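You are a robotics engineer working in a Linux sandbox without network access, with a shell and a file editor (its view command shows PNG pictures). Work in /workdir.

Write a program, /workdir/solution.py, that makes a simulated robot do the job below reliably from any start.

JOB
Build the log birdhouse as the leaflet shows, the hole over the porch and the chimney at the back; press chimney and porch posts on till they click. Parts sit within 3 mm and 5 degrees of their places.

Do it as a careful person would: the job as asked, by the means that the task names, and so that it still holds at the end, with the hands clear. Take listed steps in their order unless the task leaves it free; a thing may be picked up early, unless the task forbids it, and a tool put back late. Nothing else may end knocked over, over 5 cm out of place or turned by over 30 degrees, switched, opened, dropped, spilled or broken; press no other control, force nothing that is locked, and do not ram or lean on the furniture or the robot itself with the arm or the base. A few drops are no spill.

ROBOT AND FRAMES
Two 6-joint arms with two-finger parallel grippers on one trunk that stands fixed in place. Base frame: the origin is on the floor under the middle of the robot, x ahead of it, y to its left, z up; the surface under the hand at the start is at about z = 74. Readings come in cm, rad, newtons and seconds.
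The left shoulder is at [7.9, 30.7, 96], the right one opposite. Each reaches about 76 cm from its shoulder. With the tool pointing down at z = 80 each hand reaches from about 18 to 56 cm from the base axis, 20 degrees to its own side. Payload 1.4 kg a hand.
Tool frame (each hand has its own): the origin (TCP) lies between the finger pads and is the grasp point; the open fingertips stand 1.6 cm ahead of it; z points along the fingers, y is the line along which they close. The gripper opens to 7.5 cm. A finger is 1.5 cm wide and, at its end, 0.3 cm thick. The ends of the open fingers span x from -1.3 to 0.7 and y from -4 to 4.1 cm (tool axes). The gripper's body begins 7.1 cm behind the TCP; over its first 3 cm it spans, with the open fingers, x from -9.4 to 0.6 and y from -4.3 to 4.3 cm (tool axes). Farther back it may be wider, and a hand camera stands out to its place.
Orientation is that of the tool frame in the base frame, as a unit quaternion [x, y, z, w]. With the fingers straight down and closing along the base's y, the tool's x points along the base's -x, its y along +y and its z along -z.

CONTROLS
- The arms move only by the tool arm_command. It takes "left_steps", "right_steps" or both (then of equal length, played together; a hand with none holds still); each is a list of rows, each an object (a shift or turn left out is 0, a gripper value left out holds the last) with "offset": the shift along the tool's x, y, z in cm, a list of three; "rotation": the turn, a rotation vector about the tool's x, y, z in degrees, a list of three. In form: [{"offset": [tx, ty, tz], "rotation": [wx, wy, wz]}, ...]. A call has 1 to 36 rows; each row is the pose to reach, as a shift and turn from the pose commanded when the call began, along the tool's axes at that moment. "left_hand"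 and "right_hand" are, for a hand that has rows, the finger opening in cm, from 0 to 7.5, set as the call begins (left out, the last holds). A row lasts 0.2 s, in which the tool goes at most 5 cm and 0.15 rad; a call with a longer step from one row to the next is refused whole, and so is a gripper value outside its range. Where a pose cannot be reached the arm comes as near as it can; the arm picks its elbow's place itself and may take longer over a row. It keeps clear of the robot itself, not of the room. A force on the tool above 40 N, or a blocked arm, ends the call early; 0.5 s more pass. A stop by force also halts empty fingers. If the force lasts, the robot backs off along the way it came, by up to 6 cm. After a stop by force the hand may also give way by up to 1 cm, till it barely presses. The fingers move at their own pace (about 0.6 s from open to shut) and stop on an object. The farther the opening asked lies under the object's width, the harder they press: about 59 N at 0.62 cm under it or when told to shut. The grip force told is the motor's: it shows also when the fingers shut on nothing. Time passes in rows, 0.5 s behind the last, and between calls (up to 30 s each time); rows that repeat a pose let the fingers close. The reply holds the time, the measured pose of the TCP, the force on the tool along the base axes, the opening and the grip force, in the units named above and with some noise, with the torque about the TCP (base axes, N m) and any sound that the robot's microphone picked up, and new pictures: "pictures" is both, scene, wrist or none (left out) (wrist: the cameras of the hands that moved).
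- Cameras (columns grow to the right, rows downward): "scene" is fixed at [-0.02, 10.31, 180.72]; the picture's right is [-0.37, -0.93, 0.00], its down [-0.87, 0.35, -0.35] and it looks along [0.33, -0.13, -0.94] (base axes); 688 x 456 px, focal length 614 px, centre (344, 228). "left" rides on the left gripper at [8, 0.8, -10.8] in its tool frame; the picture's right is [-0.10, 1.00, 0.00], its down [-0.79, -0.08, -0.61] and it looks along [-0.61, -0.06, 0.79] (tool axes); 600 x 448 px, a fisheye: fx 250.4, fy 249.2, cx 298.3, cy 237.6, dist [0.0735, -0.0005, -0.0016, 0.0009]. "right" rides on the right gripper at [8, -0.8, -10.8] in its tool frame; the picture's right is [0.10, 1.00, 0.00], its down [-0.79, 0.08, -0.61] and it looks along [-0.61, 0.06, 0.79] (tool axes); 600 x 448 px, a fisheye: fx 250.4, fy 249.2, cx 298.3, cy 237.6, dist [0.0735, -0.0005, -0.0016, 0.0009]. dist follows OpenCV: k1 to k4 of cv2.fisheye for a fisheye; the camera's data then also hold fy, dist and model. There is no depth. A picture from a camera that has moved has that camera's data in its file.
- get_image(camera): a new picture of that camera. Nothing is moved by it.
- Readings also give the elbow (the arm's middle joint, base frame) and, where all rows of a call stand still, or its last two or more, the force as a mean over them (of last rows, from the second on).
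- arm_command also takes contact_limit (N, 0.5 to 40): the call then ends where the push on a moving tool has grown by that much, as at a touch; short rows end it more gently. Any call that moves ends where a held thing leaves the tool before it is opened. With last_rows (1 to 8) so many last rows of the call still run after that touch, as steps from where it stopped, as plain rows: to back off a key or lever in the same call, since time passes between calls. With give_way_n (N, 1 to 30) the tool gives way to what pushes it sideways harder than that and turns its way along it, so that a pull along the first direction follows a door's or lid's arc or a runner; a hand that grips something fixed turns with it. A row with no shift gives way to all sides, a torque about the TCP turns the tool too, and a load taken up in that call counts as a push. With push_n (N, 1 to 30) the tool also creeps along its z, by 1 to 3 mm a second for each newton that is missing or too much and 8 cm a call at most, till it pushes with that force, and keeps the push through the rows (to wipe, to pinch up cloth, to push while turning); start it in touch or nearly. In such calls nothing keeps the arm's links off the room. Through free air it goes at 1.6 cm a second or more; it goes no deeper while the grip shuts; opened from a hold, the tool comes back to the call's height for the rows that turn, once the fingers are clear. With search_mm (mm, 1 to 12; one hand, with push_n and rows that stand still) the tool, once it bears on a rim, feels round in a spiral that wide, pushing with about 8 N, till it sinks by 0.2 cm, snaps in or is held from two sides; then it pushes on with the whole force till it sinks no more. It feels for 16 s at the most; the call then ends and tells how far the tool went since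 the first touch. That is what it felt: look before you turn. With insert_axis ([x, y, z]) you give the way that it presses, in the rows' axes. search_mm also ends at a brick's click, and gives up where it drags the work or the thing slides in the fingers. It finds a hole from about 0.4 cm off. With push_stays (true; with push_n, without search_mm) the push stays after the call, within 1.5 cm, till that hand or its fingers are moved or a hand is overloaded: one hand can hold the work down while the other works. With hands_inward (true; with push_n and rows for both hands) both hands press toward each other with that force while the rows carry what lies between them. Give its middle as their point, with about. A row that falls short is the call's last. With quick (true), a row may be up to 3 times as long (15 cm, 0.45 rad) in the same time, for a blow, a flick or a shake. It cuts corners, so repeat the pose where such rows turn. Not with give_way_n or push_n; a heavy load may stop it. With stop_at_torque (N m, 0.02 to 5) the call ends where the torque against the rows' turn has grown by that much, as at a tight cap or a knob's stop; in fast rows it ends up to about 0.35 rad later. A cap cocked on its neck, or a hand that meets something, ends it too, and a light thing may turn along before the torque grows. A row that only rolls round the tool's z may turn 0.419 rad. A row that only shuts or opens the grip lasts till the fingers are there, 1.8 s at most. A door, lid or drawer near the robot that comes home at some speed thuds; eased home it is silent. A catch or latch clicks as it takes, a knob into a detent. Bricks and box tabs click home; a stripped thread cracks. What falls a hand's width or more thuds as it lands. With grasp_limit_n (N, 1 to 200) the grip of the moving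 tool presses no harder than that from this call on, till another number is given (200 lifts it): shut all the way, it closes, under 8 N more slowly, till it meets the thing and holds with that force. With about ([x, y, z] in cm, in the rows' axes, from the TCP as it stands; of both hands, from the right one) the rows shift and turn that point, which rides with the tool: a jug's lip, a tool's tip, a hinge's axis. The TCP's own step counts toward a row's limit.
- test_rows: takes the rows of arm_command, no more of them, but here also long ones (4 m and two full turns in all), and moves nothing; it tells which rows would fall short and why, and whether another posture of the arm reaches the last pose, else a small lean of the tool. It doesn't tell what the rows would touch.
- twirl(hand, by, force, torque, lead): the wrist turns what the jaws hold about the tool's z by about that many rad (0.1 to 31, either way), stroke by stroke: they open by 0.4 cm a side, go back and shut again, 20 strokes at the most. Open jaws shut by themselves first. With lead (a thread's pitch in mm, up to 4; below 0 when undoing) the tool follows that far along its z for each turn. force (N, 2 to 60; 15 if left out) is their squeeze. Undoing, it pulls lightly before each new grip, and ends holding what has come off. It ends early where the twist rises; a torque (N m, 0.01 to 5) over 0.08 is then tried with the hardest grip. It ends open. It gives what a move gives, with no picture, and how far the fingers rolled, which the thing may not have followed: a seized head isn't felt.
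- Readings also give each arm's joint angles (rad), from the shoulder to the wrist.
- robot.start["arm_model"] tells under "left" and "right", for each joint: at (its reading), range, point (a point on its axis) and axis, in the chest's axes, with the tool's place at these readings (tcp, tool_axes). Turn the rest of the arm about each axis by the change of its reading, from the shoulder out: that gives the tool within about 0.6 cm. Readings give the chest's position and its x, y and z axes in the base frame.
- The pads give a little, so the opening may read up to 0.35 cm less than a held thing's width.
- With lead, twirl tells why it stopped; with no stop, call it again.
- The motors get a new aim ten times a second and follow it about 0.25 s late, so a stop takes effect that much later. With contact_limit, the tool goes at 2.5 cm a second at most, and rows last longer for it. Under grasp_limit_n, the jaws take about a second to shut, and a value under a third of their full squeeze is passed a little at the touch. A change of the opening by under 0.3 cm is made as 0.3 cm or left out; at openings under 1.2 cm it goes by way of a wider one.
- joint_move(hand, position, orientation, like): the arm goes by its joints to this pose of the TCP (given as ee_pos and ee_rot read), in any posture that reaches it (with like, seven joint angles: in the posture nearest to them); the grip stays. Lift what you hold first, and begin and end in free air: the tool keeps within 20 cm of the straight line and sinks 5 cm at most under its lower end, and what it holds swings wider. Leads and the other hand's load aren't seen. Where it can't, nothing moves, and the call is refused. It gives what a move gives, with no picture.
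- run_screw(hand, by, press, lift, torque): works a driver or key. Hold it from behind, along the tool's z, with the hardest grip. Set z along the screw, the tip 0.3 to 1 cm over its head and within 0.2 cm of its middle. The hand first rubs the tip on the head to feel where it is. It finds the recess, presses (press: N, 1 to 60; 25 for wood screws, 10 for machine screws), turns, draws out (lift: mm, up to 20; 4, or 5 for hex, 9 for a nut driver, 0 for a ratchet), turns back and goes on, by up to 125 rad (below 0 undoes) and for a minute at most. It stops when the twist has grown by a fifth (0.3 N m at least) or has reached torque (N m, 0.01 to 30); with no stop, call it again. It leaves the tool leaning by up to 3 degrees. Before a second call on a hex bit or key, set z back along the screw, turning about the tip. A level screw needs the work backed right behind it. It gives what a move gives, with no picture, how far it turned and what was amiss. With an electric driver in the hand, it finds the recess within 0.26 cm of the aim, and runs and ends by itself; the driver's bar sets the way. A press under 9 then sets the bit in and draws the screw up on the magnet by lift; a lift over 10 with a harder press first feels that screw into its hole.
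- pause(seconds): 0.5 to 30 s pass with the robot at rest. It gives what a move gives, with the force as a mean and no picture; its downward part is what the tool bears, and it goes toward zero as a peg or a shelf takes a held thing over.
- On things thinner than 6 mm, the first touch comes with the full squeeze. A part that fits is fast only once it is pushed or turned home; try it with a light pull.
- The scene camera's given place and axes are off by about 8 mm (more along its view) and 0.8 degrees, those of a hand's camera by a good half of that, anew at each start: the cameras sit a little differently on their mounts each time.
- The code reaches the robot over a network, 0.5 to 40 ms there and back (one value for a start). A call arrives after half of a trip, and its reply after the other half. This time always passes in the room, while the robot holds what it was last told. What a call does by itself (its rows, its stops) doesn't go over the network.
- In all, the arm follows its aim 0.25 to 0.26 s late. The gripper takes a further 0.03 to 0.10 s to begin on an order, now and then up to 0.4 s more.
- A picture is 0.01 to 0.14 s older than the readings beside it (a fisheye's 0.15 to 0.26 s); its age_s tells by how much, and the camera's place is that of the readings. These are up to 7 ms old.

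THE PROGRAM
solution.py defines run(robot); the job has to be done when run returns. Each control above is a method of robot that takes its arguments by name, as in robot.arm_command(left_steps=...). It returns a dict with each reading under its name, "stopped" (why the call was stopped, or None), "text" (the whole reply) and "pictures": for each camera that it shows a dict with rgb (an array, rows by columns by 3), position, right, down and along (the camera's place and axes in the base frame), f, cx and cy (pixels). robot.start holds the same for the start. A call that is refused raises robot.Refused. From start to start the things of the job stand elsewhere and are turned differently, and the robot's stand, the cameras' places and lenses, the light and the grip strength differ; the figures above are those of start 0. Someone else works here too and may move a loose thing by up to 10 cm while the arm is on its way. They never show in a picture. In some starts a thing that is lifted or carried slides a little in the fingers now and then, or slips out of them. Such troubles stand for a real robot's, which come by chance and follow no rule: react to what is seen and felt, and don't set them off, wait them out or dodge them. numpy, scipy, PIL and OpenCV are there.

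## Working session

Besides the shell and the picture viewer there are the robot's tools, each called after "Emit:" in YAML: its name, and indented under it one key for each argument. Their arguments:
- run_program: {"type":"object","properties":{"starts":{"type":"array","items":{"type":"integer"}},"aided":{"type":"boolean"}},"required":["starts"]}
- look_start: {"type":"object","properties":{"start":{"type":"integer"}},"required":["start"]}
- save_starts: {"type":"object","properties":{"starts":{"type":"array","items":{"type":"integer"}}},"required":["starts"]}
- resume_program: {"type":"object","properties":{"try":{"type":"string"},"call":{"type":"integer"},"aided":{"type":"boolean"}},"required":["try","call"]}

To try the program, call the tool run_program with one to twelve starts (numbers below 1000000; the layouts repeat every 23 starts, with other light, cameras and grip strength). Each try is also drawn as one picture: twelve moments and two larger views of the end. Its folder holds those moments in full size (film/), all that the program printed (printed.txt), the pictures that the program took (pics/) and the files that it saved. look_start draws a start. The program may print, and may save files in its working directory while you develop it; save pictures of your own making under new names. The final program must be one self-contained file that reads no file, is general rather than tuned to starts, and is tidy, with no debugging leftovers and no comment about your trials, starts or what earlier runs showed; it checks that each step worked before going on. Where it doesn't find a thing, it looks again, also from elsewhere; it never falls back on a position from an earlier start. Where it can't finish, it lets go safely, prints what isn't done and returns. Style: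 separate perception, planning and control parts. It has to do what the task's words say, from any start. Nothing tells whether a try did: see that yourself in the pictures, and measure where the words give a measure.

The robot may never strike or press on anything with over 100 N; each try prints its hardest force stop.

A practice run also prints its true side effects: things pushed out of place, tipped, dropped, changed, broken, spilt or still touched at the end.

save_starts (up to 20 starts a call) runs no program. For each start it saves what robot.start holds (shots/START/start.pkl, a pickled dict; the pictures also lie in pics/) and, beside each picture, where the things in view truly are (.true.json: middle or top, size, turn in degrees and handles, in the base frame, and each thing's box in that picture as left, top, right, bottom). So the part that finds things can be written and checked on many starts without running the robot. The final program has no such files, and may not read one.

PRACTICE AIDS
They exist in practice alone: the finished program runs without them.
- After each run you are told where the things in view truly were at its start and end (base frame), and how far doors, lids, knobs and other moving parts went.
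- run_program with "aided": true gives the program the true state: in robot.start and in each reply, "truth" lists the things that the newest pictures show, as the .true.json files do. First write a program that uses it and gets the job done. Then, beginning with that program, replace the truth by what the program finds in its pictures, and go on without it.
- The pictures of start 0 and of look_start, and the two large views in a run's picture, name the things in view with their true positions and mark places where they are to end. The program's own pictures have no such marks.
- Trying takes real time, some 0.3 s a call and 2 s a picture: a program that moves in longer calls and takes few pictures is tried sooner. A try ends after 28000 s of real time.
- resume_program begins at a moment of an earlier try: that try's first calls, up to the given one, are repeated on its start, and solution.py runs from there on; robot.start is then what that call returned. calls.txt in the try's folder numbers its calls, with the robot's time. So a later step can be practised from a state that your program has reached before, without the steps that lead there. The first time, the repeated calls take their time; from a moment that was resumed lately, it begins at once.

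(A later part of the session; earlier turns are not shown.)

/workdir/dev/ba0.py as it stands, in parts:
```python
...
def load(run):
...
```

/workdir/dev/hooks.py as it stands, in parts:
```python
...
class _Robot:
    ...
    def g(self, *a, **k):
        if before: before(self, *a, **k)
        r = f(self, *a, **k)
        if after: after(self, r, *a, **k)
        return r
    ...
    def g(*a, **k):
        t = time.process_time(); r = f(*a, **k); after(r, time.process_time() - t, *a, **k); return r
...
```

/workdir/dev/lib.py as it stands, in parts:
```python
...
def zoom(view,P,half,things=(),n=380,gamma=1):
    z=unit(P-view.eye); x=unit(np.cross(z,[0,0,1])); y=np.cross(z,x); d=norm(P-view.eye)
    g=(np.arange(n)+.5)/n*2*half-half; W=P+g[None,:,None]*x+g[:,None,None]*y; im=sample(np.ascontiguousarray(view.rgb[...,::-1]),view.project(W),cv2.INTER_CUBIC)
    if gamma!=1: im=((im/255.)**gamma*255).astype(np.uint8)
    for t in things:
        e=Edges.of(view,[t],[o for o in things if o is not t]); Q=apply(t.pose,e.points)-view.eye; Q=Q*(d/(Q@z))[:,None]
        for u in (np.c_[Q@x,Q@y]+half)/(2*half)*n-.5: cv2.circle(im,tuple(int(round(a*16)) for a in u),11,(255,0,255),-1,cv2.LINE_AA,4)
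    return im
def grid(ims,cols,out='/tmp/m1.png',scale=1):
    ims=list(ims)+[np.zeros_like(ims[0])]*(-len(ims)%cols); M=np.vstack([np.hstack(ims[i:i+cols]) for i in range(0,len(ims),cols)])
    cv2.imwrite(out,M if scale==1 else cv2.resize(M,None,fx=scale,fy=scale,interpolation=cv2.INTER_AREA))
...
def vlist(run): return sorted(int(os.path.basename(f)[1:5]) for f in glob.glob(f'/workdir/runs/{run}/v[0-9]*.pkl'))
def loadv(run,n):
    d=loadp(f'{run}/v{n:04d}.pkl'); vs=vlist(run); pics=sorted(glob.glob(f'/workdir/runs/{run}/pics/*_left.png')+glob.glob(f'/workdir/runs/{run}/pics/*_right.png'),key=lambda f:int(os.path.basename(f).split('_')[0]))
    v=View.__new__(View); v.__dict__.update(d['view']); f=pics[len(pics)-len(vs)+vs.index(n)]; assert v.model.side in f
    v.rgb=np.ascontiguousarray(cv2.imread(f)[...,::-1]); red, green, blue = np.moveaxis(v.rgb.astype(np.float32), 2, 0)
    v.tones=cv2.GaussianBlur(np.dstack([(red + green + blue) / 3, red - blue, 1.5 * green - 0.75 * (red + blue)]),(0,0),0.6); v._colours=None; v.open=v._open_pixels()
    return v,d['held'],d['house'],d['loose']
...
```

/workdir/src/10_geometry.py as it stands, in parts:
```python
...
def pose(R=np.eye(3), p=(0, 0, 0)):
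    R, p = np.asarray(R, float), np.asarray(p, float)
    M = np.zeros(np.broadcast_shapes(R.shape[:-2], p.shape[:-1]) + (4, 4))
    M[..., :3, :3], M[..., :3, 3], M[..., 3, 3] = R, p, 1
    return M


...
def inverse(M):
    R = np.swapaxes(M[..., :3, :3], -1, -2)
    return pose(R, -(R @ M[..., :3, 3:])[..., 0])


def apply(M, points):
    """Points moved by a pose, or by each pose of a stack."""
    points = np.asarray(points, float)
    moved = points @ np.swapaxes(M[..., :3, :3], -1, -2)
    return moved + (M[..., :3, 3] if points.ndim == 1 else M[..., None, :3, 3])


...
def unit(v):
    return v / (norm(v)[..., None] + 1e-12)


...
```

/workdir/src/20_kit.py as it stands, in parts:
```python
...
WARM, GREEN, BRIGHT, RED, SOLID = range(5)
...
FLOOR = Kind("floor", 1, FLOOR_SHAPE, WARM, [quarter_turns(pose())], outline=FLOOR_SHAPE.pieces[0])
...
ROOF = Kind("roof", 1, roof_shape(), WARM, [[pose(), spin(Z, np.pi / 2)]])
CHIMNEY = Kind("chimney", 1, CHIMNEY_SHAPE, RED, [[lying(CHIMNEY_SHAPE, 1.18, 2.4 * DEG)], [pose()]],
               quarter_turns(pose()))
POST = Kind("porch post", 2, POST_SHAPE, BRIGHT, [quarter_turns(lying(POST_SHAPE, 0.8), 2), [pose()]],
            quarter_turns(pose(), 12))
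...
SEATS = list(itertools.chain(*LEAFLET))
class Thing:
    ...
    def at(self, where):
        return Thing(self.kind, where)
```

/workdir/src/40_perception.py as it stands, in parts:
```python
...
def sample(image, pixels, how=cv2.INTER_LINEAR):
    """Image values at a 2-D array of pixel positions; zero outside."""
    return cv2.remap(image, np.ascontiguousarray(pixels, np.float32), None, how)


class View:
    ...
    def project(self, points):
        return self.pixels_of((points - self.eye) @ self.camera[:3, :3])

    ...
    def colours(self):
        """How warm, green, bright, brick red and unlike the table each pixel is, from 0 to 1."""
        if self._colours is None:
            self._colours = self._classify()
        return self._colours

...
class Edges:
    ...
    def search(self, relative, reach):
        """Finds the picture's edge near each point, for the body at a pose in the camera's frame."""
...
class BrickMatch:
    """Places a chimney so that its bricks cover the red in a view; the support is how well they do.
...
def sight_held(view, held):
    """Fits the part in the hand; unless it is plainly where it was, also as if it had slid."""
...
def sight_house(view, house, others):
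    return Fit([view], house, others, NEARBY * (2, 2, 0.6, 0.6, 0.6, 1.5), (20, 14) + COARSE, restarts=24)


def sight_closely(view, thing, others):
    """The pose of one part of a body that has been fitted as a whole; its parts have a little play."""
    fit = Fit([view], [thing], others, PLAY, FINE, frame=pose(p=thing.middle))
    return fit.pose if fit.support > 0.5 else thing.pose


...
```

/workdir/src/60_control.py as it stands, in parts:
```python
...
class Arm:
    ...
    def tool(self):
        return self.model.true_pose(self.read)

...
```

```bash
cd /workdir; cat > /tmp/t.py <<'E'
from lib import *
ims=[]
for run,ns in (('026_start8',(617,622,627,632)),('026_start13',[n for n in vlist('026_start13') if 725<n<760][:4])):
  for n in ns:
    v,held,house,loose=loadv(run,n)
    ch=next((t for t in loose if t.kind is CHIMNEY),None)
    if ch is None: continue
    P=ch.middle; oth=[t for t in house+loose if t is not ch]
    f=BrickMatch(v,ch,oth); print(n,f.support,f.count,ch.at(f.pose).middle, f.pose[:3,2])
    a=zoom(v,P,5,[ch.at(f.pose)],n=300)
    rgb=v.rgb; v.rgb=np.repeat((v.colours[...,RED:RED+1]*255).astype(np.uint8),3,2); b=zoom(v,P,5,[ch.at(f.pose)],n=300); v.rgb=rgb
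    ims+=[a,b]
grid(ims,4)
E
./py /tmp/t.py; W=170 ./show 026_start13 725 860
```

```text
617 0.85031193 154 [56.83 32.53 75.84] [0. 0. 1.]
622 0.92628247 165 [56.21 31.11 75.18] [0.45 0.89 0.04]
627 0.84528613 155 [56.78 32.73 75.84] [0. 0. 1.]
632 0.92300856 165 [56.21 31.06 75.18] [0.36 0.93 0.04]
730 0.9070721 162 [50.17 28.85 75.18] [-0.24 -0.97  0.04]
735 0.8779461 161 [50.39 29.32 75.18] [-0.05 -1.    0.04]
740 0.87743944 159 [50.21 29.35 75.18] [-0.12 -0.99  0.04]
743 0.92807186 120 [50.03 29.03 75.18] [-0.14 -0.99  0.04]
[725] house sup 0.92/529 [ 0.01 -0.12 0.01 -0.07 0.16 -0.22]
[725] SEAT 16 sup 0.92/438 [] [ 0.01 -0.01 0.03 -0.24 0.3 -0.01]
[725] misfit [0.01 0.01]
[725] pick chimney left [50.2 29.6] up 0.0 pitch -28 w2.5/4.2 c0.5
[725] look_at [50.2 29.58 75.18] (19, 1, <function Builder.pick.<locals>.<lambda> at 0x7fa4eb51ea20>)
[730] part chimney sup 0.91/162 [ 0.5 2.9 -0. 118.53 -17.71 118.92]
[730] TROUBLE Changed the chimney lies otherwise than planned for
[732] pick chimney left [50.2 28.9] up 0.0 pitch -33 w2.5/4.2 c0.5
[732] look_at [50.17 28.85 75.18] (19, 1, <function Builder.pick.<locals>.<lambda> at 0x7fa500703c40>)
[735] part chimney sup 0.88/161 [-0.13 0.52 -0. -0. -0. 11. ]
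[735] TROUBLE Changed the chimney lies otherwise than planned for
[737] pick chimney left [50.4 29.3] up 0.0 pitch -33 w2.5/4.2 c0.5
[737] look_at [50.39 29.32 75.18] (19, 1, <function Builder.pick.<locals>.<lambda> at 0x7fa4eb76ff60>)
[740] part chimney sup 0.88/159 [-0.05 0.02 -0. 0. -0. -4. ]
[743] part chimney sup 0.92/121 [-0.23 -0.3 -0. 0. -0. -4. ]
[748] insert 17 left [ 37.2 -16.7] up 1.0 pitch 55 w2.5/4.2 c0.2
[750] probe 0.2
[751] held sup 0.89/36 [ 0.15 0. -0.27 0.14 0.05 -0.22]
[751] house sup 0.80/281 [-0.21 -0.15 -0.03 0.25 0.04 -0.44]
[754] held sup 0.88/34 [ 0.03 0.02 -0.02 0.14 -0.02 -0.12]
[754] house sup 0.80/253 [ 0.03 0.03 -0.04 0.22 0.08 -0.04]
[762] held sup 0.88/34 [-0.08 -0. -0.16 0.04 0.48 -0.11]
[762] house sup 0.80/228 [-0.07 0.06 -0.32 0.47 0.12 0.25]
[762] misfit [0.06 1.17]
[763] probe 0.55
[764] held sup 0.86/32 [-0.01 0.02 0.02 0.06 0.18 0.04]
[764] house sup 0.82/274 [ 0.07 -0.1 -0.01 0.21 0.06 -0.66]
[767] held sup 0.86/33 [ 0.01 0. -0.03 0.08 0.19 -0.13]
[767] house sup 0.83/234 [-0.12 -0.09 0.03 0.23 0.08 -0.17]
[771] held sup 0.79/32 [ 0.04 0.02 -0.12 -0.03 0.06 0.19]
[771] house sup 0.85/229 [ 0.1 0.19 -0.19 0.33 0.13 0.24]
[771] misfit [0.34 1.41]
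[772] probe -0.15
[773] held sup 0.88/32 [ 0.2 0. -0.21 -0.04 -0.31 0.07]
[773] house sup 0.83/262 [ 0.08 -0.06 0.01 0.24 0.05 0.07]
[777] held sup 0.87/34 [ 0.05 0. -0.07 -0.03 -0.13 0.11]
[777] house sup 0.79/254 [-0. 0.06 -0.03 0.21 0.06 0.09]
[780] held sup 0.84/34 [-0.28 0. 0.2 -0.12 0.85 0.21]
[780] house sup 0.82/227 [-0.05 0.02 -0.16 0.36 0.05 0.14]
[780] misfit [0.93 1.32]
[781] probe 0.85
[782] held sup 0.83/31 [ 0.39 -0. -0.41 -0.04 -0.59 0.01]
[782] house sup 0.79/266 [-0.04 -0.11 0. 0.21 0.03 -0.09]
[785] held sup 0.86/33 [-0.37 -0.02 0.39 -0.16 1.04 -0. ]
[785] house sup 0.80/250 [-0.07 -0.19 0.07 0.2 0.03 -0.14]
[788] held sup 0.79/31 [-0.02 0.02 0.07 -0.01 0.23 0.24]
[788] house sup 0.83/234 [-0.01 0.12 -0.02 0.31 0.02 -0.1 ]
[796] held sup 0.73/31 [-0.44 -0.01 0.16 -0.06 1.17 0.04]
[796] house sup 0.86/231 [ 0.04 0.05 -0.19 0.35 0.09 0.11]
[796] misfit [0.16 1.81]
[797] probe 0.35
[798] held sup 0.80/28 [-0.06 -0. 0.04 -0.07 0.18 0.12]
[798] house sup 0.83/233 [ 0.01 -0.11 0.04 0.17 0.09 0.13]
[801] held sup 0.82/27 [ 0.03 -0. -0.02 -0.05 -0.06 0.07]
[801] house sup 0.85/234 [0.03 0.14 0. 0.3 0.04 0.06]
[809] held sup 0.48/27 [-0.52 -0. -0.09 -0.01 1.36 0.02]
[809] house sup 0.84/230 [-0.08 -0.04 -0.27 0.48 0.05 0.08]
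[809] misfit [0.44 2.2 ]
[810] probe -0.5
[811] held sup 0.73/38 [-0.25 0. 0.47 0.01 -3.92 -0. ]
[811] house sup 0.85/237 [ 0.14 -0.03 0.06 0.2 0.12 0.04]
[814] held sup 0.84/26 [-0.22 -0. 0.22 -0.03 0.81 0.03]
[814] house sup 0.84/238 [0.06 0.1 0.01 0.28 0.07 0.13]
[817] held sup 0.83/25 [-0.08 -0. 0.04 -0.03 0.21 0.03]
[817] house sup 0.84/237 [-0.13 -0.08 0.08 0.36 0.08 -0.22]
[821] held sup 0.83/25 [ 0.01 -0. 0.02 -0.03 0.01 0.04]
[821] house sup 0.81/235 [ 0.03 0.04 -0.09 0.41 0.18 0.11]
[821] misfit [0.4 0.53]
[822] press 12 [ 36.05 -16.26 94.3 ]
[824] pressed False [ 36.19 -16.24 94.29]
[824] press 18 [ 36.19 -16.24 94.29]
[826] pressed False [ 36.19 -16.26 94.28]
[826] press 24 [ 36.19 -16.26 94.28]
[828] pressed False [ 36.16 -16.28 94.31]
[828] press 30 [ 36.16 -16.28 94.31]
[830] pressed False [ 36.27 -16.24 94.3 ]
[830] press 35 [ 36.27 -16.24 94.3 ]
[832] cmd left 20 {} w 2.36 F [-1.6, 2.8, 6.8] stopped in row 10 (left hand): the arm was blocked (hand on something outside); the commanded pose is now the measured one 
[833] TROUBLE Trouble the left arm stopped: stopped in row 10 (left hand): the arm was blocked (hand on something outside); the commanded pose is now the measured one
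[833] pressed False [ 36.68 -16.94 94.48]
[834] cmd left 2 {'left_hand': 4.2} w 4.26 F [-0.4, 0.0, 0.8] heard: thud | stops so far: 1
[836] house sup 0.68/314 [ 0.22 -0.35 0.03 0.03 0.15 0.82]
[836] SEAT 17 sup 0.51/108 [] [ 0.07 0.03 0.06 -0.32 0.58 -0.05]
[836] misfit [0.07 0.03]
[836] pick porch post left [49.9 36.5] up 0.0 pitch 35 w1.6/3.3 c0.2
[839] part porch post sup 0.83/121 [-0.09 0.15 0.22 0.05 -0.08 -0.05]
[844] set_down left [40. 16.] up 0.0 pitch 35 w1.6/3.3 c0.5
[852] part porch post sup 0.79/121 [ 0.41 0.09 0.18 -0.11 0. 0.18]
[852] pick porch post left [40.4 16.1] up 0.0 pitch -35 w1.6/3.3 c0.5
[855] part porch post sup 0.93/104 [-0.15 0.08 0.16 -0.07 0. -0.17]
[860] insert 18 left [40.7 -2.7] up 1.0 pitch 55 w1.6/3.3 c0.4
```

View /tmp/m1.png

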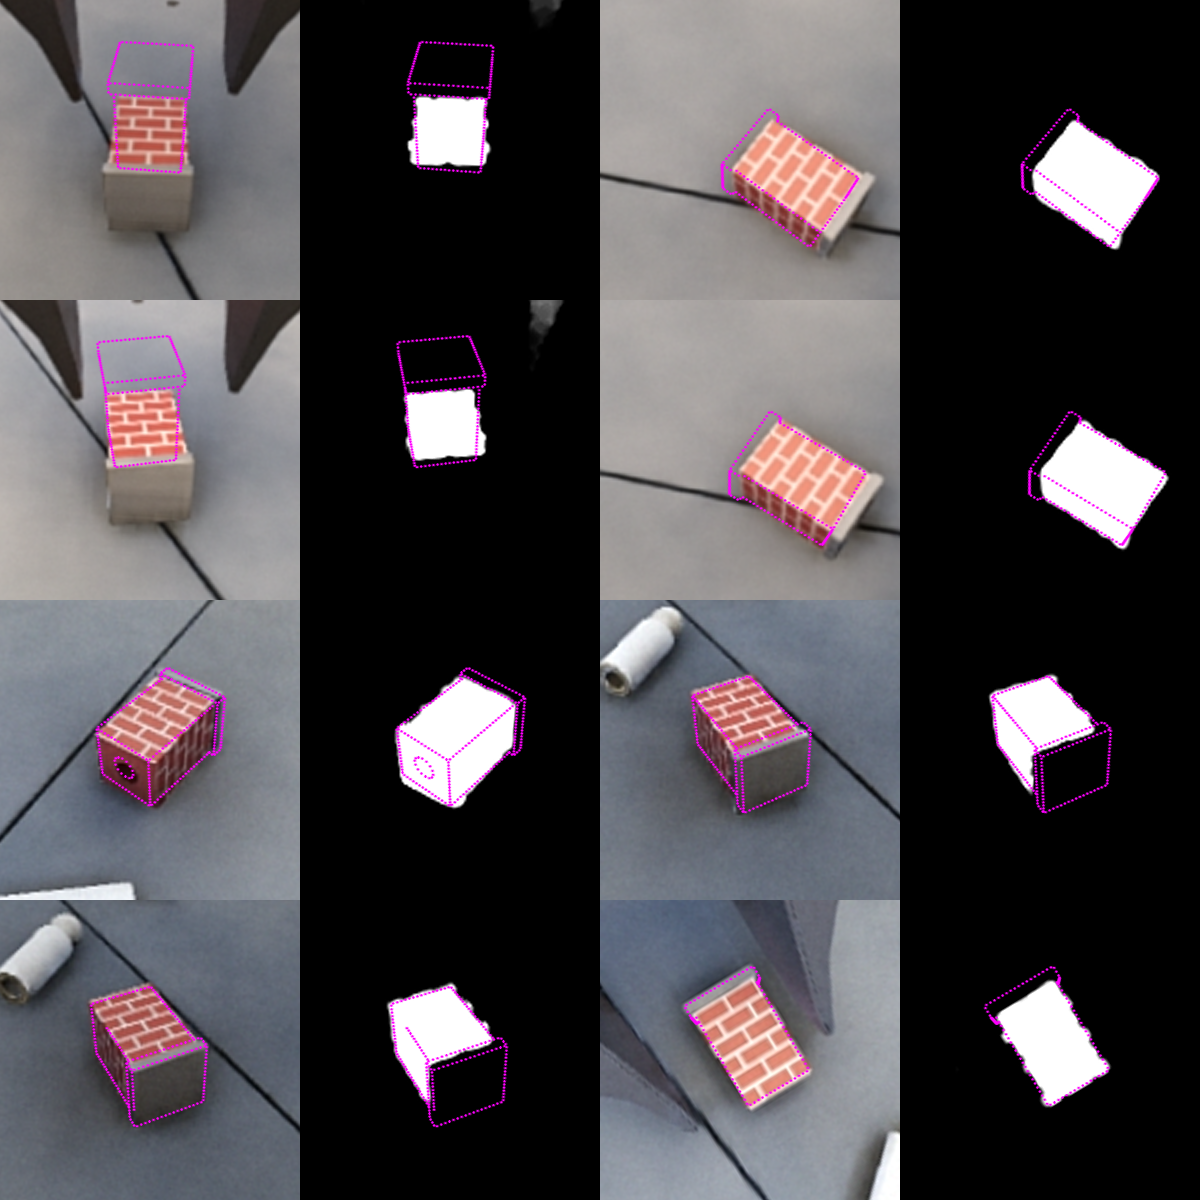

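```bash
cd /workdir; cat > /tmp/t.py <<'E'
import re,glob
for f in sorted(glob.glob('/workdir/runs/02[346]_*/log.txt')):
    out=[];cur=None
    for l in open(f):
        m=re.search(r'insert (\d+) (\w+).*pitch (\d+)',l)
        if m:
            cur=None
            if int(m[1])>=17: cur=[f"{'C' if m[1]=='17' else 'P'}{m[2][0]}{m[3]}@{l[1:].split()[0]}:"]; out.append(cur)
        elif cur is not None:
            if ' probe ' in l: cur.append(l.split()[-1])
            elif 'pressed True' in l: cur.append('ok'); cur=None
            elif 'heard: snap' in l and ' press' not in ' '.join(cur): pass
            elif 'TROUBLE' in l: cur.append('T')
            elif 'STEP' in l: cur=None
    if out: print(f.split('/')[-2],' | '.join(' '.join(c) for c in out))
E
./py /tmp/t.py; cat > /tmp/t.py <<'E'
from lib import *
ims=[]
run='026_start13'
for n in (751,762,771,780,796,809,821,836):
    v,held,house,loose=loadv(run,n)
    try: t=[x for x in pickle.load(open(f'/workdir/runs/{run}/t{n:04d}.pkl','rb')) if 'chim' in x['name'] or 'roof' in x['name']]
    except Exception as e: t=e
    print(n,[(x['name'],x.get('middle')) for x in t])
    P=v.tool[:3,3]-(0,0,1)
    ims.append(zoom(v,P,4,[held.at(v.tool@held.pose)] if held and n in(751,) else [],n=300))
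grid(ims,4)
E
./py /tmp/t.py
```

```text
023_start1 Cr55@629: 0.2 T | Cr55@654: 0.2 ok | Pl55@704: 0.2 ok | Pr55@760: 0.2 ok
023_start2 Cr55@677: 0.2 ok | Pl55@705: 0.2 ok | Pl55@731: 0.2 ok
023_start3 Cl60@705: 0.2 ok | Pl55@735: 0.2 T | Pl60@749: 0.2 0.55 -0.15 ok | Pl60@803: 0.2 ok
023_start4 Cr55@601: 0.2 ok | Pr55@652: 0.2 ok | Pl55@698: 0.2 0.55 T
023_start6 Cr55@692: 0.2 0.55 ok | Pl55@749: 0.2 ok | Pr55@803: 0.2 ok
024_start0 Cr50@651: 0.2 T
024_start10 Cr55@755: 0.2 ok | Pr55@800: 0.2 ok | Pr55@849: 0.2 0.55 T | Pr55@883: 0.2 0.55 T | Pr55@934: 0.2 0.55 -0.15 0.85 0.35 T | Pr55@1030: 0.2 ok
024_start11 Cr55@878: 0.2 ok | Pl60@911: T | Pl59@914: 0.2 ok | Pl60@940: T | Pl60@959: T | Pr55@996: 0.2 ok
024_start5 Cr55@651: 0.2 0.55 -0.15 ok | Pl55@700: 0.2 T | Pl54@715: 0.2 0.55 ok | Pr55@774: 0.2 T
026_start0 Cl65@677: 0.2 0.55 ok | Pl60@712: 0.2 ok | Pl55@759: 0.2 ok
026_start12 Cl55@604: 0.2 0.55 -0.15 0.85 0.35 ok | Pl55@691: 0.2 T | Pl55@706: 0.2 ok | Pl55@756: 0.2 ok
026_start13 Cl55@748: 0.2 0.55 -0.15 0.85 0.35 -0.5 T | Pl55@860: 0.2 ok | Pl55@904: 0.2 ok
026_start15 Cl55@643: T | Cl65@670: 0.2 0.55 ok | Pr55@743: 0.2 ok | Pl60@789: 0.2 ok
026_start16 Cr55@682: 0.2 ok | Pr55@731: 0.2 ok | Pl60@776: 0.2 ok
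026_start4 Cr55@632: 0.2 ok | Pl55@681: 0.2 T | Pl55@695: 0.2 0.55 -0.15 ok | Pl55@774: 0.2 ok
026_start5 Cr55@659: 0.2 ok | Pl60@691: 0.2 ok | Pr55@733: 0.2 0.55 T | Pr55@763: 0.2 T | Pr55@777: 0.2 ok
026_start9 Cr55@608: 0.2 ok | Pr55@654: 0.2 ok | Pr55@703: 0.2 ok
751 []
762 []
771 []
780 []
796 []
809 []
821 []
836 []
```

View /tmp/m1.png

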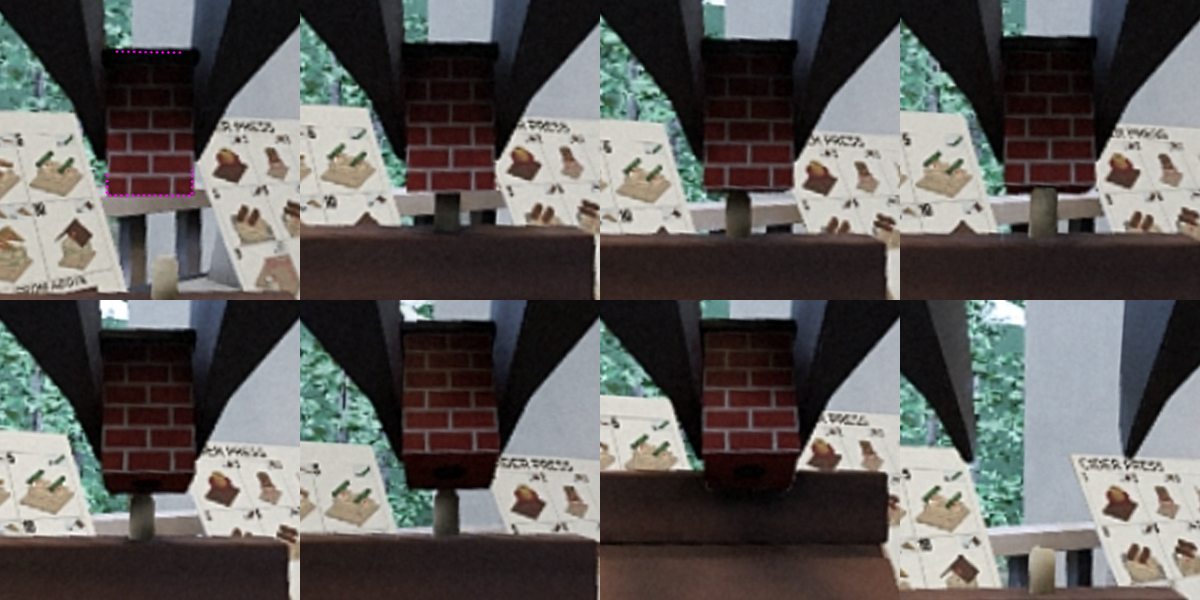

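```bash
cd /workdir; sed -n 95,189p src/30_robot.py; cat > /tmp/t.py <<'E'
from lib import *
import re
rows=[]
for f in sorted(glob.glob('/workdir/runs/02[346]_*/log.txt')):
    run=f.split('/')[-2]; cur=None; picked=False
    for l in open(f):
        if not l.startswith('['): continue
        n=int(l[1:].split()[0]); m=re.search(r'insert (\d+) (\w+).*pitch (\d+)',l)
        if ' pick ' in l: picked=True
        if m:
            cur=dict(run=run,seat=int(m[1]),views=[],probes=0,fresh=picked) if int(m[1])>=17 else None; picked=False
        elif cur is not None:
            if ' look ' in l: cur['views'].append(n)
            elif ' probe ' in l: cur['probes']+=1
            elif 'misfit' in l and 'first' not in cur: cur['first']=n
            elif 'pressed True' in l: rows.append(cur); cur=None
            elif 'STEP' in l: cur['fail']=1; rows.append(cur); cur=None
pickle.dump(rows,open('/tmp/pegs.pkl','wb'))
for r in rows:
    if not r['fresh'] or 'first' not in r: continue
    seat=SEATS[r['seat']]
    try:
        v0,h0,house,loose=loadv(r['run'],r['views'][0]); v1,h1,house,loose=loadv(r['run'],r['first'])
    except Exception as e: print(r['run'],e); continue
    ray=unit(np.array([-8,0,11.6])); foot=np.zeros(3)
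    d=lambda M: apply(M,foot)@ray
    part=h1.at(v1.tool@h1.pose)
    fit=sight_house(v1,house,loose+[part]); hs=[t.at(fit.pose@inverse(house[0].pose)@t.pose) for t in house]
    b=hs.pop(next(i for i,t in enumerate(hs) if t.kind is (ROOF if seat.bearer else FLOOR)))
    bp=sight_closely(v1,b,hs+[part]); goal=inverse(v1.tool)@bp@(inverse(seat.bearer.pose)@seat.pose if seat.bearer else seat.pose)
    up=inverse(v1.tool)[:3,2]; g=goal[:3,3]+up*((apply(h1.pose,foot)-goal[:3,3])@up)
    print(r['run'][1:],seat.kind.name[:4],'OK ' if r['probes']==1 and not r.get('fail') else 'bad','peg-pick %.2f  peg-fit %.2f  fit-pick %.2f'%(g@ray-d(h0.pose),g@ray-d(h1.pose),d(h1.pose)-d(h0.pose)), 'pick depth %.2f'%d(h0.pose))
E
./py /tmp/t.py
```

```text
        deflection[..., 1:5] += (torques * np.triu(np.tile(self.MASSES, (4, 1)))).sum(-1) * errors[self.SAG]
        return deflection

    def _stand(self, errors):
        tilt = from_twist(np.r_[errors[self.BASE], errors[self.TILT], 0])
        return pose(p=self.base) @ tilt @ pose(p=-self.base)

    def true_pose(self, read, errors=None):
        errors = self.errors if errors is None else errors
        angles = self.solve(read)[0]
        return self._stand(errors) @ self.chain(angles + self._deflection(angles, errors))[0]

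    def angles_for(self, tools):
        """Joint angles to command for true tool poses, and the room left to their limits in rad."""
        true, stretch = self.solve(inverse(self._stand(self.errors)) @ tools)
        angles = true - self._deflection(true - self.errors[self.OFFSETS], self.errors)
        room = np.minimum(angles - self.lowest, self.highest - angles).min(-1)
        return angles, np.minimum(room, (stretch - 0.3) / 8)

    def pressing(self, angles, point, direction, forces):
        """Joint angles to command so that the soft arm keeps its posture and presses on a point."""
        _, points, axes = self.chain(angles)
        torques = (np.cross(point - points, direction) * axes).sum(1) / 100
        return angles + np.outer(forces, torques * (self.SOFTNESS + np.r_[0, self.errors[self.SAG], 0]))

    def mount_error(self, errors=None):
        return from_twist((self.errors if errors is None else errors)[self.MOUNT])

    def mount(self):
        return self.given_mount @ self.mount_error()


def camera_pose(picture):
    axes = np.array([picture["right"], picture["down"], picture["along"]]).T
    return pose(Rotation.from_matrix(axes).as_matrix(), picture["position"])


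# Finger outlines as (x, distance outward from the pad, z) in the tool frame.
FINGER_BACK = np.array([(0.57, 0.24, 1.6), (0.585, 0.755, -1.31), (0.61, 2.27, -5.0), (0.62, 2.35, -7.1)])
FINGER_SLANT = np.array([(-0.37, 0.0, 1.6), (-2.32, 0.035, -0.6), (-6.38, 0.35, -5.0), (-8.3, 0.5, -7.1)])
FINGER_END = np.array([(0.57, 0.0, 1.41), (0.57, 0.24, 1.41)])
PALM = block(-9.4, 0.7, -4.4, 4.4, -10.1, -6.3)


def finger_section(z):
    """Near x, far x and thickness of a finger at a depth z."""
    def along(outline, column):
        return np.interp(-z, -outline[:, Z], outline[:, column])
    return along(FINGER_BACK, X), along(FINGER_SLANT, X), along(FINGER_BACK, Y)


def on_fingers(points, opening):
    """Points of one finger, put on both."""
    points = np.array(points, float) + (0, opening / 2, 0)
    return points, points * (1, -1, 1)


def hand_pieces(opening):
    """Convex pieces of the hand as its own camera sees it."""
    pieces = [PALM, turned([(3.4, -18), (3.4, -10)], (-4.4, 0))]
    for depths in zip(FINGER_BACK[:-1, Z], FINGER_BACK[1:, Z]):
        sections = [(z, *finger_section(z)) for z in depths]
        corners = [(x, out, z) for z, near, far, thick in sections for x in (near, far) for out in (0, thick)]
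        pieces += on_fingers(corners, opening)
    return pieces


def finger_edges(opening):
    """Sample points and directions of the finger edges that stand out against the room."""
    lines = [(*FINGER_BACK[0:2], 8), (*FINGER_BACK[1:3], 12), (*FINGER_SLANT[0:2], 6), (*FINGER_END, 2),
             (FINGER_SLANT[1], FINGER_SLANT[1:3].mean(0), 7)]
    points = np.vstack([a + np.outer((np.arange(n) + 0.7) / (n + 0.4), b - a) for a, b, n in lines])
    tangents = np.vstack([np.tile((b - a) / (2 * n), (n, 1)) for a, b, n in lines])
    return np.vstack(on_fingers(points, opening)), np.vstack(on_fingers(tangents, 0))


def hand_balls(opening, camera):
    """Balls (x, y, z, radius) that fill the hand; camera is its pose in the tool frame."""
    balls, z = [], 1.48
    while z > -6.5:
        near, far, thick = finger_section(z)
        radius, step = thick / 2, max(0.4, 0.6 * thick)
        for x in np.linspace(near - radius, far + radius, int((near - far) / step) + 1):
            balls += [(*centre, radius) for centre in on_fingers((x, radius, z), opening)]
        z -= step
    balls += [(x, y, -7.6, 1.0) for x in np.linspace(-8.5, -0.3, 8) for y in np.linspace(-3.5, 3.5, 7)]
    balls += [(-9.1, y, -6.6, 0.5) for y in np.linspace(-4.1, 4.1, 9)]
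    balls += [(x, y, -6.9, 0.5) for x in (-7.6, -2.5, 0.3) for y in (-4.1, 4.1)]
    balls += [(x, y, -9.6, 1.8) for x in np.linspace(-7.8, -1.0, 4) for y in (-2.7, 0, 2.7)]
    balls += [(-4.4, 0, z, radius) for z, radius in ((-12.5, 4.0), (-15, 4.2), (-17.5, 4.5))]
    balls += [(x, camera[Y, 3], -11.5, 1.1) for x in (1.5, 3, 4.5, 6)]
    balls += [(*apply(camera, np.array([0, 0, depth])), 1.9) for depth in (-0.8, -2.2)]
    return np.array(balls)


23_start1 porc OK  peg-pick -0.02  peg-fit 0.08  fit-pick -0.10 pick depth 1.04
23_start1 porc OK  peg-pick 0.15  peg-fit 0.10  fit-pick 0.05 pick depth 1.04
23_start2 chim OK  peg-pick -0.73  peg-fit -0.59  fit-pick -0.14 pick depth 0.74
23_start2 porc OK  peg-pick 0.05  peg-fit 0.04  fit-pick 0.01 pick depth 1.04
23_start2 porc OK  peg-pick -0.07  peg-fit 0.12  fit-pick -0.19 pick depth 1.04
23_start3 chim OK  peg-pick 0.47  peg-fit 0.31  fit-pick 0.15 pick depth 0.60
23_start3 porc OK  peg-pick -0.04  peg-fit 0.02  fit-pick -0.06 pick depth 0.85
23_start4 chim OK  peg-pick 0.20  peg-fit 0.40  fit-pick -0.20 pick depth 0.74
23_start4 porc OK  peg-pick -0.16  peg-fit 0.03  fit-pick -0.18 pick depth 1.04
23_start4 porc bad peg-pick -0.46  peg-fit -0.23  fit-pick -0.23 pick depth 1.04
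23_start6 chim bad peg-pick -1.25  peg-fit -1.02  fit-pick -0.23 pick depth 0.74
23_start6 porc OK  peg-pick 0.16  peg-fit 0.09  fit-pick 0.07 pick depth 1.04
23_start6 porc OK  peg-pick -0.02  peg-fit 0.06  fit-pick -0.08 pick depth 1.04
24_start10 chim OK  peg-pick -0.50  peg-fit -0.41  fit-pick -0.09 pick depth 0.74
24_start10 porc OK  peg-pick 0.12  peg-fit 0.14  fit-pick -0.02 pick depth 1.04
24_start10 porc bad peg-pick -0.97  peg-fit -0.76  fit-pick -0.22 pick depth 1.04
24_start10 porc bad peg-pick -1.08  peg-fit -0.89  fit-pick -0.19 pick depth 1.04
24_start10 porc bad peg-pick -0.78  peg-fit -0.38  fit-pick -0.39 pick depth 1.04
24_start10 porc OK  peg-pick 0.14  peg-fit 0.15  fit-pick -0.01 pick depth 1.04
24_start11 chim OK  peg-pick 0.26  peg-fit 0.34  fit-pick -0.08 pick depth 0.74
24_start11 porc OK  peg-pick 0.15  peg-fit 0.08  fit-pick 0.07 pick depth 1.04
24_start5 chim bad peg-pick -0.58  peg-fit -0.56  fit-pick -0.02 pick depth 0.74
26_start0 chim bad peg-pick 0.25  peg-fit 0.22  fit-pick 0.03 pick depth 0.47
26_start0 porc OK  peg-pick 0.01  peg-fit 0.01  fit-pick 0.01 pick depth 0.85
26_start0 porc OK  peg-pick 0.01  peg-fit 0.08  fit-pick -0.07 pick depth 1.04
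26_start12 chim bad peg-pick -1.12  peg-fit -0.73  fit-pick -0.39 pick depth 0.74
26_start12 porc OK  peg-pick 0.02  peg-fit -0.04  fit-pick 0.06 pick depth 1.04
26_start13 chim bad peg-pick -0.47  peg-fit -0.12  fit-pick -0.35 pick depth 0.74
26_start13 porc OK  peg-pick 0.19  peg-fit 0.18  fit-pick 0.01 pick depth 1.04
26_start13 porc OK  peg-pick -0.02  peg-fit 0.13  fit-pick -0.14 pick depth 1.04
26_start15 chim bad peg-pick -0.50  peg-fit -0.10  fit-pick -0.41 pick depth 0.47
26_start15 porc OK  peg-pick 0.09  peg-fit 0.13  fit-pick -0.05 pick depth 1.04
26_start15 porc OK  peg-pick -0.12  peg-fit 0.05  fit-pick -0.17 pick depth 0.85
26_start16 chim OK  peg-pick 0.07  peg-fit 0.43  fit-pick -0.36 pick depth 0.74
26_start16 porc OK  peg-pick 0.09  peg-fit 0.08  fit-pick 0.00 pick depth 1.04
26_start16 porc OK  peg-pick -0.04  peg-fit -0.00  fit-pick -0.03 pick depth 0.85
26_start4 chim OK  peg-pick 0.02  peg-fit 0.43  fit-pick -0.41 pick depth 0.74
26_start4 porc OK  peg-pick 0.11  peg-fit 0.22  fit-pick -0.11 pick depth 1.04
26_start5 chim OK  peg-pick 0.18  peg-fit 0.35  fit-pick -0.18 pick depth 0.74
26_start5 porc OK  peg-pick 0.16  peg-fit 0.09  fit-pick 0.08 pick depth 0.85
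26_start5 porc bad peg-pick -0.09  peg-fit -0.07  fit-pick -0.01 pick depth 1.04
26_start9 chim OK  peg-pick 0.19  peg-fit 0.36  fit-pick -0.17 pick depth 0.74
26_start9 porc OK  peg-pick 0.13  peg-fit 0.11  fit-pick 0.02 pick depth 1.04
26_start9 porc OK  peg-pick 0.08  peg-fit 0.01  fit-pick 0.07 pick depth 1.04
```

```bash
cd /workdir; cat > /tmp/t.py <<'E'
from lib import *
rows=pickle.load(open('/tmp/pegs.pkl','rb'))
for r in sorted(rows,key=lambda r:r['seat']>17):
    if not r['fresh'] or 'first' not in r: continue
    seat=SEATS[r['seat']]
    if seat.kind is POST and r['probes']==1 and not r.get('fail') and not r['run'].startswith('026_start1'): continue
    out=[];ref=None
    for n in [n for n in r['views'] if n<=r['first']][::-1]:
        v1,h1,house,loose=loadv(r['run'],n)
        part=h1.at(v1.tool@h1.pose)
        fit=sight_house(v1,house,loose+[part]); hs=[t.at(fit.pose@inverse(house[0].pose)@t.pose) for t in house]
        b=hs.pop(next(i for i,t in enumerate(hs) if t.kind is (ROOF if seat.bearer else FLOOR)))
        bp=sight_closely(v1,b,hs+[part]); pl=(inverse(seat.bearer.pose)@seat.pose if seat.bearer else seat.pose)
        if ref is None: ray=unit((v1.tool[:3,:3]@np.array([-8,0,11.6]))*(1,1,0)); ref=(bp@pl)[:3,3]; az=np.degrees(np.arctan2(ray@bp[:3,1],ray@bp[:3,0]))
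        out.append('%.2f(%.2f)'%(((bp@pl)[:3,3]-ref)@ray,((b.pose@pl)[:3,3]-ref)@ray))
    L=[l for l in open(f"/workdir/runs/{r['run']}/log.txt") if l.startswith(f"[{r['first']-1} ") and 'glide miss' in l]
    m=np.array(L[0].split('miss [')[1].split(']')[0].split(),float) if L else np.zeros(6)
    print(r['run'][1:],seat.kind.name[:4],'OK ' if r['probes']==1 and not r.get('fail') else 'bad','az %4.0f'%az,' '.join(out[::-1]),'drift %.2f %.2f z %.2f'%(m[:3]@ray,m[:3]@np.cross(ray,(0,0,1)),m[2]),L[0].split('F')[1].strip() if L else '')
E
./py /tmp/t.py
```

```text
23_start2 chim OK  az   91 0.63(0.64) 0.63(0.64) 0.00(-0.01) drift 0.15 0.04 z 0.43 [-1.0, -1.1, 0.9]
23_start3 chim OK  az    0 -0.05(-0.06) -0.08(-0.09) 0.00(-0.01) drift -0.02 0.01 z 0.22 [0.7, -0.1, -0.1]
23_start4 chim OK  az   90 -0.07(-0.07) -0.08(-0.08) 0.00(-0.00) drift -0.12 0.05 z 0.08 [0.7, 0.5, 0.8]
23_start6 chim bad az   88 0.44(0.43) 0.51(0.51) 0.00(0.00) drift 0.63 0.01 z 1.00 [-1.3, -1.0, 4.2]
24_start10 chim OK  az   90 0.41(0.42) 0.37(0.36) 0.00(0.01) drift 0.23 -0.01 z 0.20 [2.5, 1.1, 3.2]
24_start11 chim OK  az   90 -0.13(-0.13) -0.15(-0.15) 0.00(0.01) drift 0.00 0.09 z 0.21 [0.5, -0.4, 0.3]
24_start5 chim bad az   92 0.16(0.15) 0.16(0.16) 0.00(0.01) drift 0.52 0.04 z 0.97 [-1.7, -0.8, 3.4]
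26_start0 chim bad az  179 -0.29(-0.29) -0.25(-0.26) 0.00(-0.01) drift 0.21 0.02 z 0.72 [-1.9, 3.1, 4.8]
26_start12 chim bad az   90 0.28(0.29) 0.39(0.40) 0.00(0.00) drift 0.48 -0.09 z 0.96 [-1.2, -0.6, 5.7]
26_start13 chim bad az  180 -0.00(-0.01) 0.00(-0.00) 0.00(-0.01) drift 0.28 0.09 z 0.43 [-0.6, -0.6, -0.3]
26_start15 chim bad az   -1 -0.14(-0.14) -0.04(-0.05) 0.00(-0.02) drift 0.28 -0.05 z 0.87 [0.9, 1.1, 5.4]
26_start16 chim OK  az   90 -0.15(-0.16) -0.22(-0.22) 0.00(-0.00) drift -0.03 -0.06 z 0.24 [-0.1, 0.6, 0.1]
26_start4 chim OK  az   90 -0.15(-0.15) -0.21(-0.21) 0.00(0.02) drift -0.02 0.08 z 0.19 [0.3, -0.2, 0.6]
26_start5 chim OK  az   89 -0.06(-0.06) -0.12(-0.12) 0.00(0.00) drift -0.04 -0.08 z 0.10 [0.8, 0.4, -0.1]
26_start9 chim OK  az   90 -0.20(-0.20) -0.19(-0.20) 0.00(0.00) drift 0.04 0.01 z 0.13 [0.2, -0.7, 0.5]
23_start4 porc bad az   60 -0.09(-0.08) -0.08(-0.06) 0.00(0.01) drift 0.45 0.01 z 0.51 [0.2, 0.0, 1.3]
24_start10 porc bad az   60 -0.05(-0.05) 0.05(0.06) 0.00(0.02) drift 0.76 -0.03 z 1.06 [-1.8, -2.5, 8.9]
24_start10 porc bad az   92 0.07(0.08) 0.14(0.12) 0.00(-0.02) drift 0.79 0.11 z 0.93 [-1.7, -0.5, 9.1]
24_start10 porc bad az  119 -0.05(-0.01) 0.08(0.12) 0.00(0.04) drift 0.38 -0.06 z 1.00 [-1.1, -3.1, 11.8]
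26_start12 porc OK  az   60 -0.01(0.00) -0.03(-0.01) 0.00(0.02) drift 0.23 -0.01 z 0.29 [-0.9, 0.5, 1.9]
26_start13 porc OK  az  120 0.02(0.04) -0.02(0.01) 0.00(0.04) drift 0.03 -0.01 z 0.22 [-0.5, 0.2, 3.2]
26_start13 porc OK  az  120 -0.02(-0.04) 0.02(0.01) 0.00(0.00) drift 0.03 -0.02 z 0.23 [-0.9, 0.9, 3.0]
26_start15 porc OK  az  120 -0.06(-0.04) -0.01(0.03) 0.00(0.06) drift 0.07 0.07 z 0.22 [-4.1, -4.1, 8.2]
26_start15 porc OK  az   61 0.06(0.10) -0.03(-0.03) 0.00(0.02) drift 0.14 0.01 z 0.23 [-2.1, 1.9, 4.5]
26_start16 porc OK  az   60 -0.12(-0.07) -0.06(-0.03) 0.00(0.00) drift 0.16 -0.04 z 0.25 [-5.3, 0.6, 8.1]
26_start16 porc OK  az   30 0.02(0.05) 0.05(0.08) 0.05(0.06) 0.00(0.03) drift 0.14 0.09 z 0.26 [0.1, -0.4, 0.3]
26_start5 porc bad az   91 -0.22(-0.21) -0.23(-0.24) 0.00(-0.03) drift 0.44 0.05 z 0.43 [0.2, 0.1, 1.1]
```

```bash
cd /workdir; sed -n 95,244p src/10_geometry.py | grep -vE '^\s*$' | sed -n 20,135p; cat > /tmp/t.py <<'E'
from lib import *
rows=pickle.load(open('/tmp/pegs.pkl','rb')); ims=[]
for r in rows:
    if not r['fresh'] or 'first' not in r or r['seat']!=17: continue
    v,h,house,loose=loadv(r['run'],r['views'][0]); f=sight_held(v,h); M=f.pose
    M=max(M@CHIMNEY.symmetries,key=lambda m:m[:3,0]@(v.eye-m[:3,3]))
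    a,b=np.meshgrid(np.linspace(-1.5,1.5,120),np.linspace(4,-0.4,176))
    im=sample(np.ascontiguousarray(v.rgb[...,::-1]),v.project(apply(M,np.stack([a*0+1.105,a,b],-1).reshape(-1,3))).reshape(176,120,2),cv2.INTER_CUBIC)
    ims.append(((im/255.)**0.7*255).astype(np.uint8))
grid(ims,8,scale=1)
E
./py /tmp/t.py
```

```text
    return v / (norm(v)[..., None] + 1e-12)
def prism(profile, axis, low, high):
    return np.vstack([np.insert(np.array(profile, float), axis, v, axis=1) for v in (low, high)])
def block(x0, x1, y0, y1, z0, z1):
    return prism([(x0, y0), (x1, y0), (x1, y1), (x0, y1)], Z, z0, z1)
def turned(profile, centre=(0, 0), sides=12):
    """Corners of a round piece; the profile lists (radius, height)."""
    angles = (np.arange(sides) + 0.5) * 2 * np.pi / sides
    ring = np.c_[np.cos(angles), np.sin(angles)] / np.cos(np.pi / sides)
    return np.vstack([np.insert(r * ring + centre, Z, z, axis=1) for r, z in profile])
class Shape:
    """A solid made of convex pieces, with points sampled along its edges.
    Rims are the round edges of holes, as (centre, normal, radius); creases are
    inner edges, as (end, end, normal, normal). Clarity tells from a point and its
    direction how well an edge shows in pictures, from 0 to 1. A point's tangent
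    is as long as the stretch of edge that it stands for.
    """
    def __init__(self, pieces, rims=(), creases=(), step=0.3, clarity=lambda point, along: 1.0):
        self.pieces = [np.array(p, float) for p in pieces]
        faces = [self._faces(p) for p in self.pieces]
        most = max(map(len, faces))
        self.faces = np.array([np.vstack([f] + [f[:1]] * (most - len(f))) for f in faces])
        self.boxes = np.array([(p.min(0), p.max(0)) for p in self.pieces])
        self.low, self.high = self.boxes[:, 0].min(0), self.boxes[:, 1].max(0)
        self.middle = (self.low + self.high) / 2
        self.corners = np.vstack(self.pieces)
        self.radius = norm(self.corners - self.middle).max()
        rows = [row for k, f in enumerate(faces) for row in self._edge_samples(k, f, step)]
        rows += [row for rim in rims for row in self._rim_samples(*rim)]
        for first, last, a, b in np.array(creases, float):
            points, tangent = self._line_samples(first, last, step)
            rows += [(point, tangent, a, b) for point in points]
        clarities = np.array([clarity(row[0], unit(row[1])) for row in rows])
        self.points, self.tangents, self.left, self.right = np.swapaxes(np.array(rows)[clarities > 0], 0, 1)
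        self.clarity = clarities[clarities > 0]
        bend = (self.left * self.right).sum(1)
        self.sharp = (bend > 0.9999) | (bend < np.cos(55 * DEG))
    @staticmethod
    def _faces(corners):
        faces = []
        for face in ConvexHull(corners).equations:
            if all(np.abs(face - other).max() > 1e-3 for other in faces):
                faces.append(face)
        return np.array(faces)
    @staticmethod
    def _line_samples(first, last, step):
        count = int(norm(last - first) / step + 0.5)
        tangent = (last - first) / max(count, 1)
        return first + np.outer(np.arange(count) + 0.5, tangent), tangent
    def _edge_samples(self, k, faces, step):
        corners, others = self.pieces[k], np.delete(self.faces, k, axis=0)
        touching = np.abs(corners @ faces[:, :3].T + faces[:, 3]) < 1e-3
        for i, j in itertools.combinations(range(len(faces)), 2):
            ends = corners[touching[:, i] & touching[:, j]]
            if len(ends) < 2:
                continue
            a, b = faces[i, :3], faces[j, :3]
            along = ends @ np.cross(a, b)
            points, tangent = self._line_samples(ends[along.argmin()], ends[along.argmax()], step)
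            for u, v in ((a, b), (b, a)):
                beyond = points + 0.02 * unit(v - u * (u @ v)) - 0.004 * u
                outside = (others[..., :3] @ beyond.T + others[..., 3:]).max(1) > 0
                points = points[outside.all(0)]
            for point in points:
                yield point, tangent, a, b
    @staticmethod
    def _rim_samples(centre, normal, radius):
        normal = np.array(normal, float)
        a = unit(np.cross(normal, (0.3, 0.5, 0.7)))
        step = 2 * np.pi / max(14, int(20 * radius))
        for angle in np.arange(step / 2, 2 * np.pi, step):
            out = a * np.cos(angle) + np.cross(normal, a) * np.sin(angle)
            yield centre + radius * out, radius * step * np.cross(normal, out), normal, normal
    def distance(self, points, limit):
        """Lower bound of the distance to points given in the shape's frame, up to a limit for each."""
        result = np.zeros(len(points)) + limit
        close = np.flatnonzero(np.maximum(self.low - points, points - self.high).max(1) < result)
        for faces, (low, high) in zip(self.faces, self.boxes) if len(close) else ():
            beyond = np.maximum(low - points[close], points[close] - high)
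            inside = beyond.max(1) < result[close]
            near, to_box = close[inside], norm(np.maximum(beyond[inside], 0))
            to_faces = (points[near] @ faces[:, :3].T + faces[:, 3]).max(1)
            result[near] = np.minimum(result[near], np.where(to_box > 0, np.maximum(to_faces, to_box), to_faces))
        return result
    def hides(self, eye, points, grow, short):
        """Which points the shape hides from the eye, all in the shape's frame."""
        length = norm(points - eye)
        rays = unit(points - eye) + 1e-9
        a, b = (self.low - grow - eye) / rays, (self.high + grow - eye) / rays
        enter, leave = np.minimum(a, b).max(1), np.maximum(a, b).min(1)
        near = np.flatnonzero((enter < leave) & (enter < length) & (leave > 0))
        hidden = np.zeros(len(points), bool)
        if len(near):
            slope = self.faces[..., :3] @ rays[near].T
            reach = (grow - self.faces[..., :3] @ eye - self.faces[..., 3])[..., None] / slope
            enter = np.where(slope < 0, reach, 0).max(1)
            leave = np.where(slope > 0, reach, np.inf).min(1)
            hidden[near] = (enter < np.minimum(leave, length[near] - short)).any(0)
        return hidden
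```

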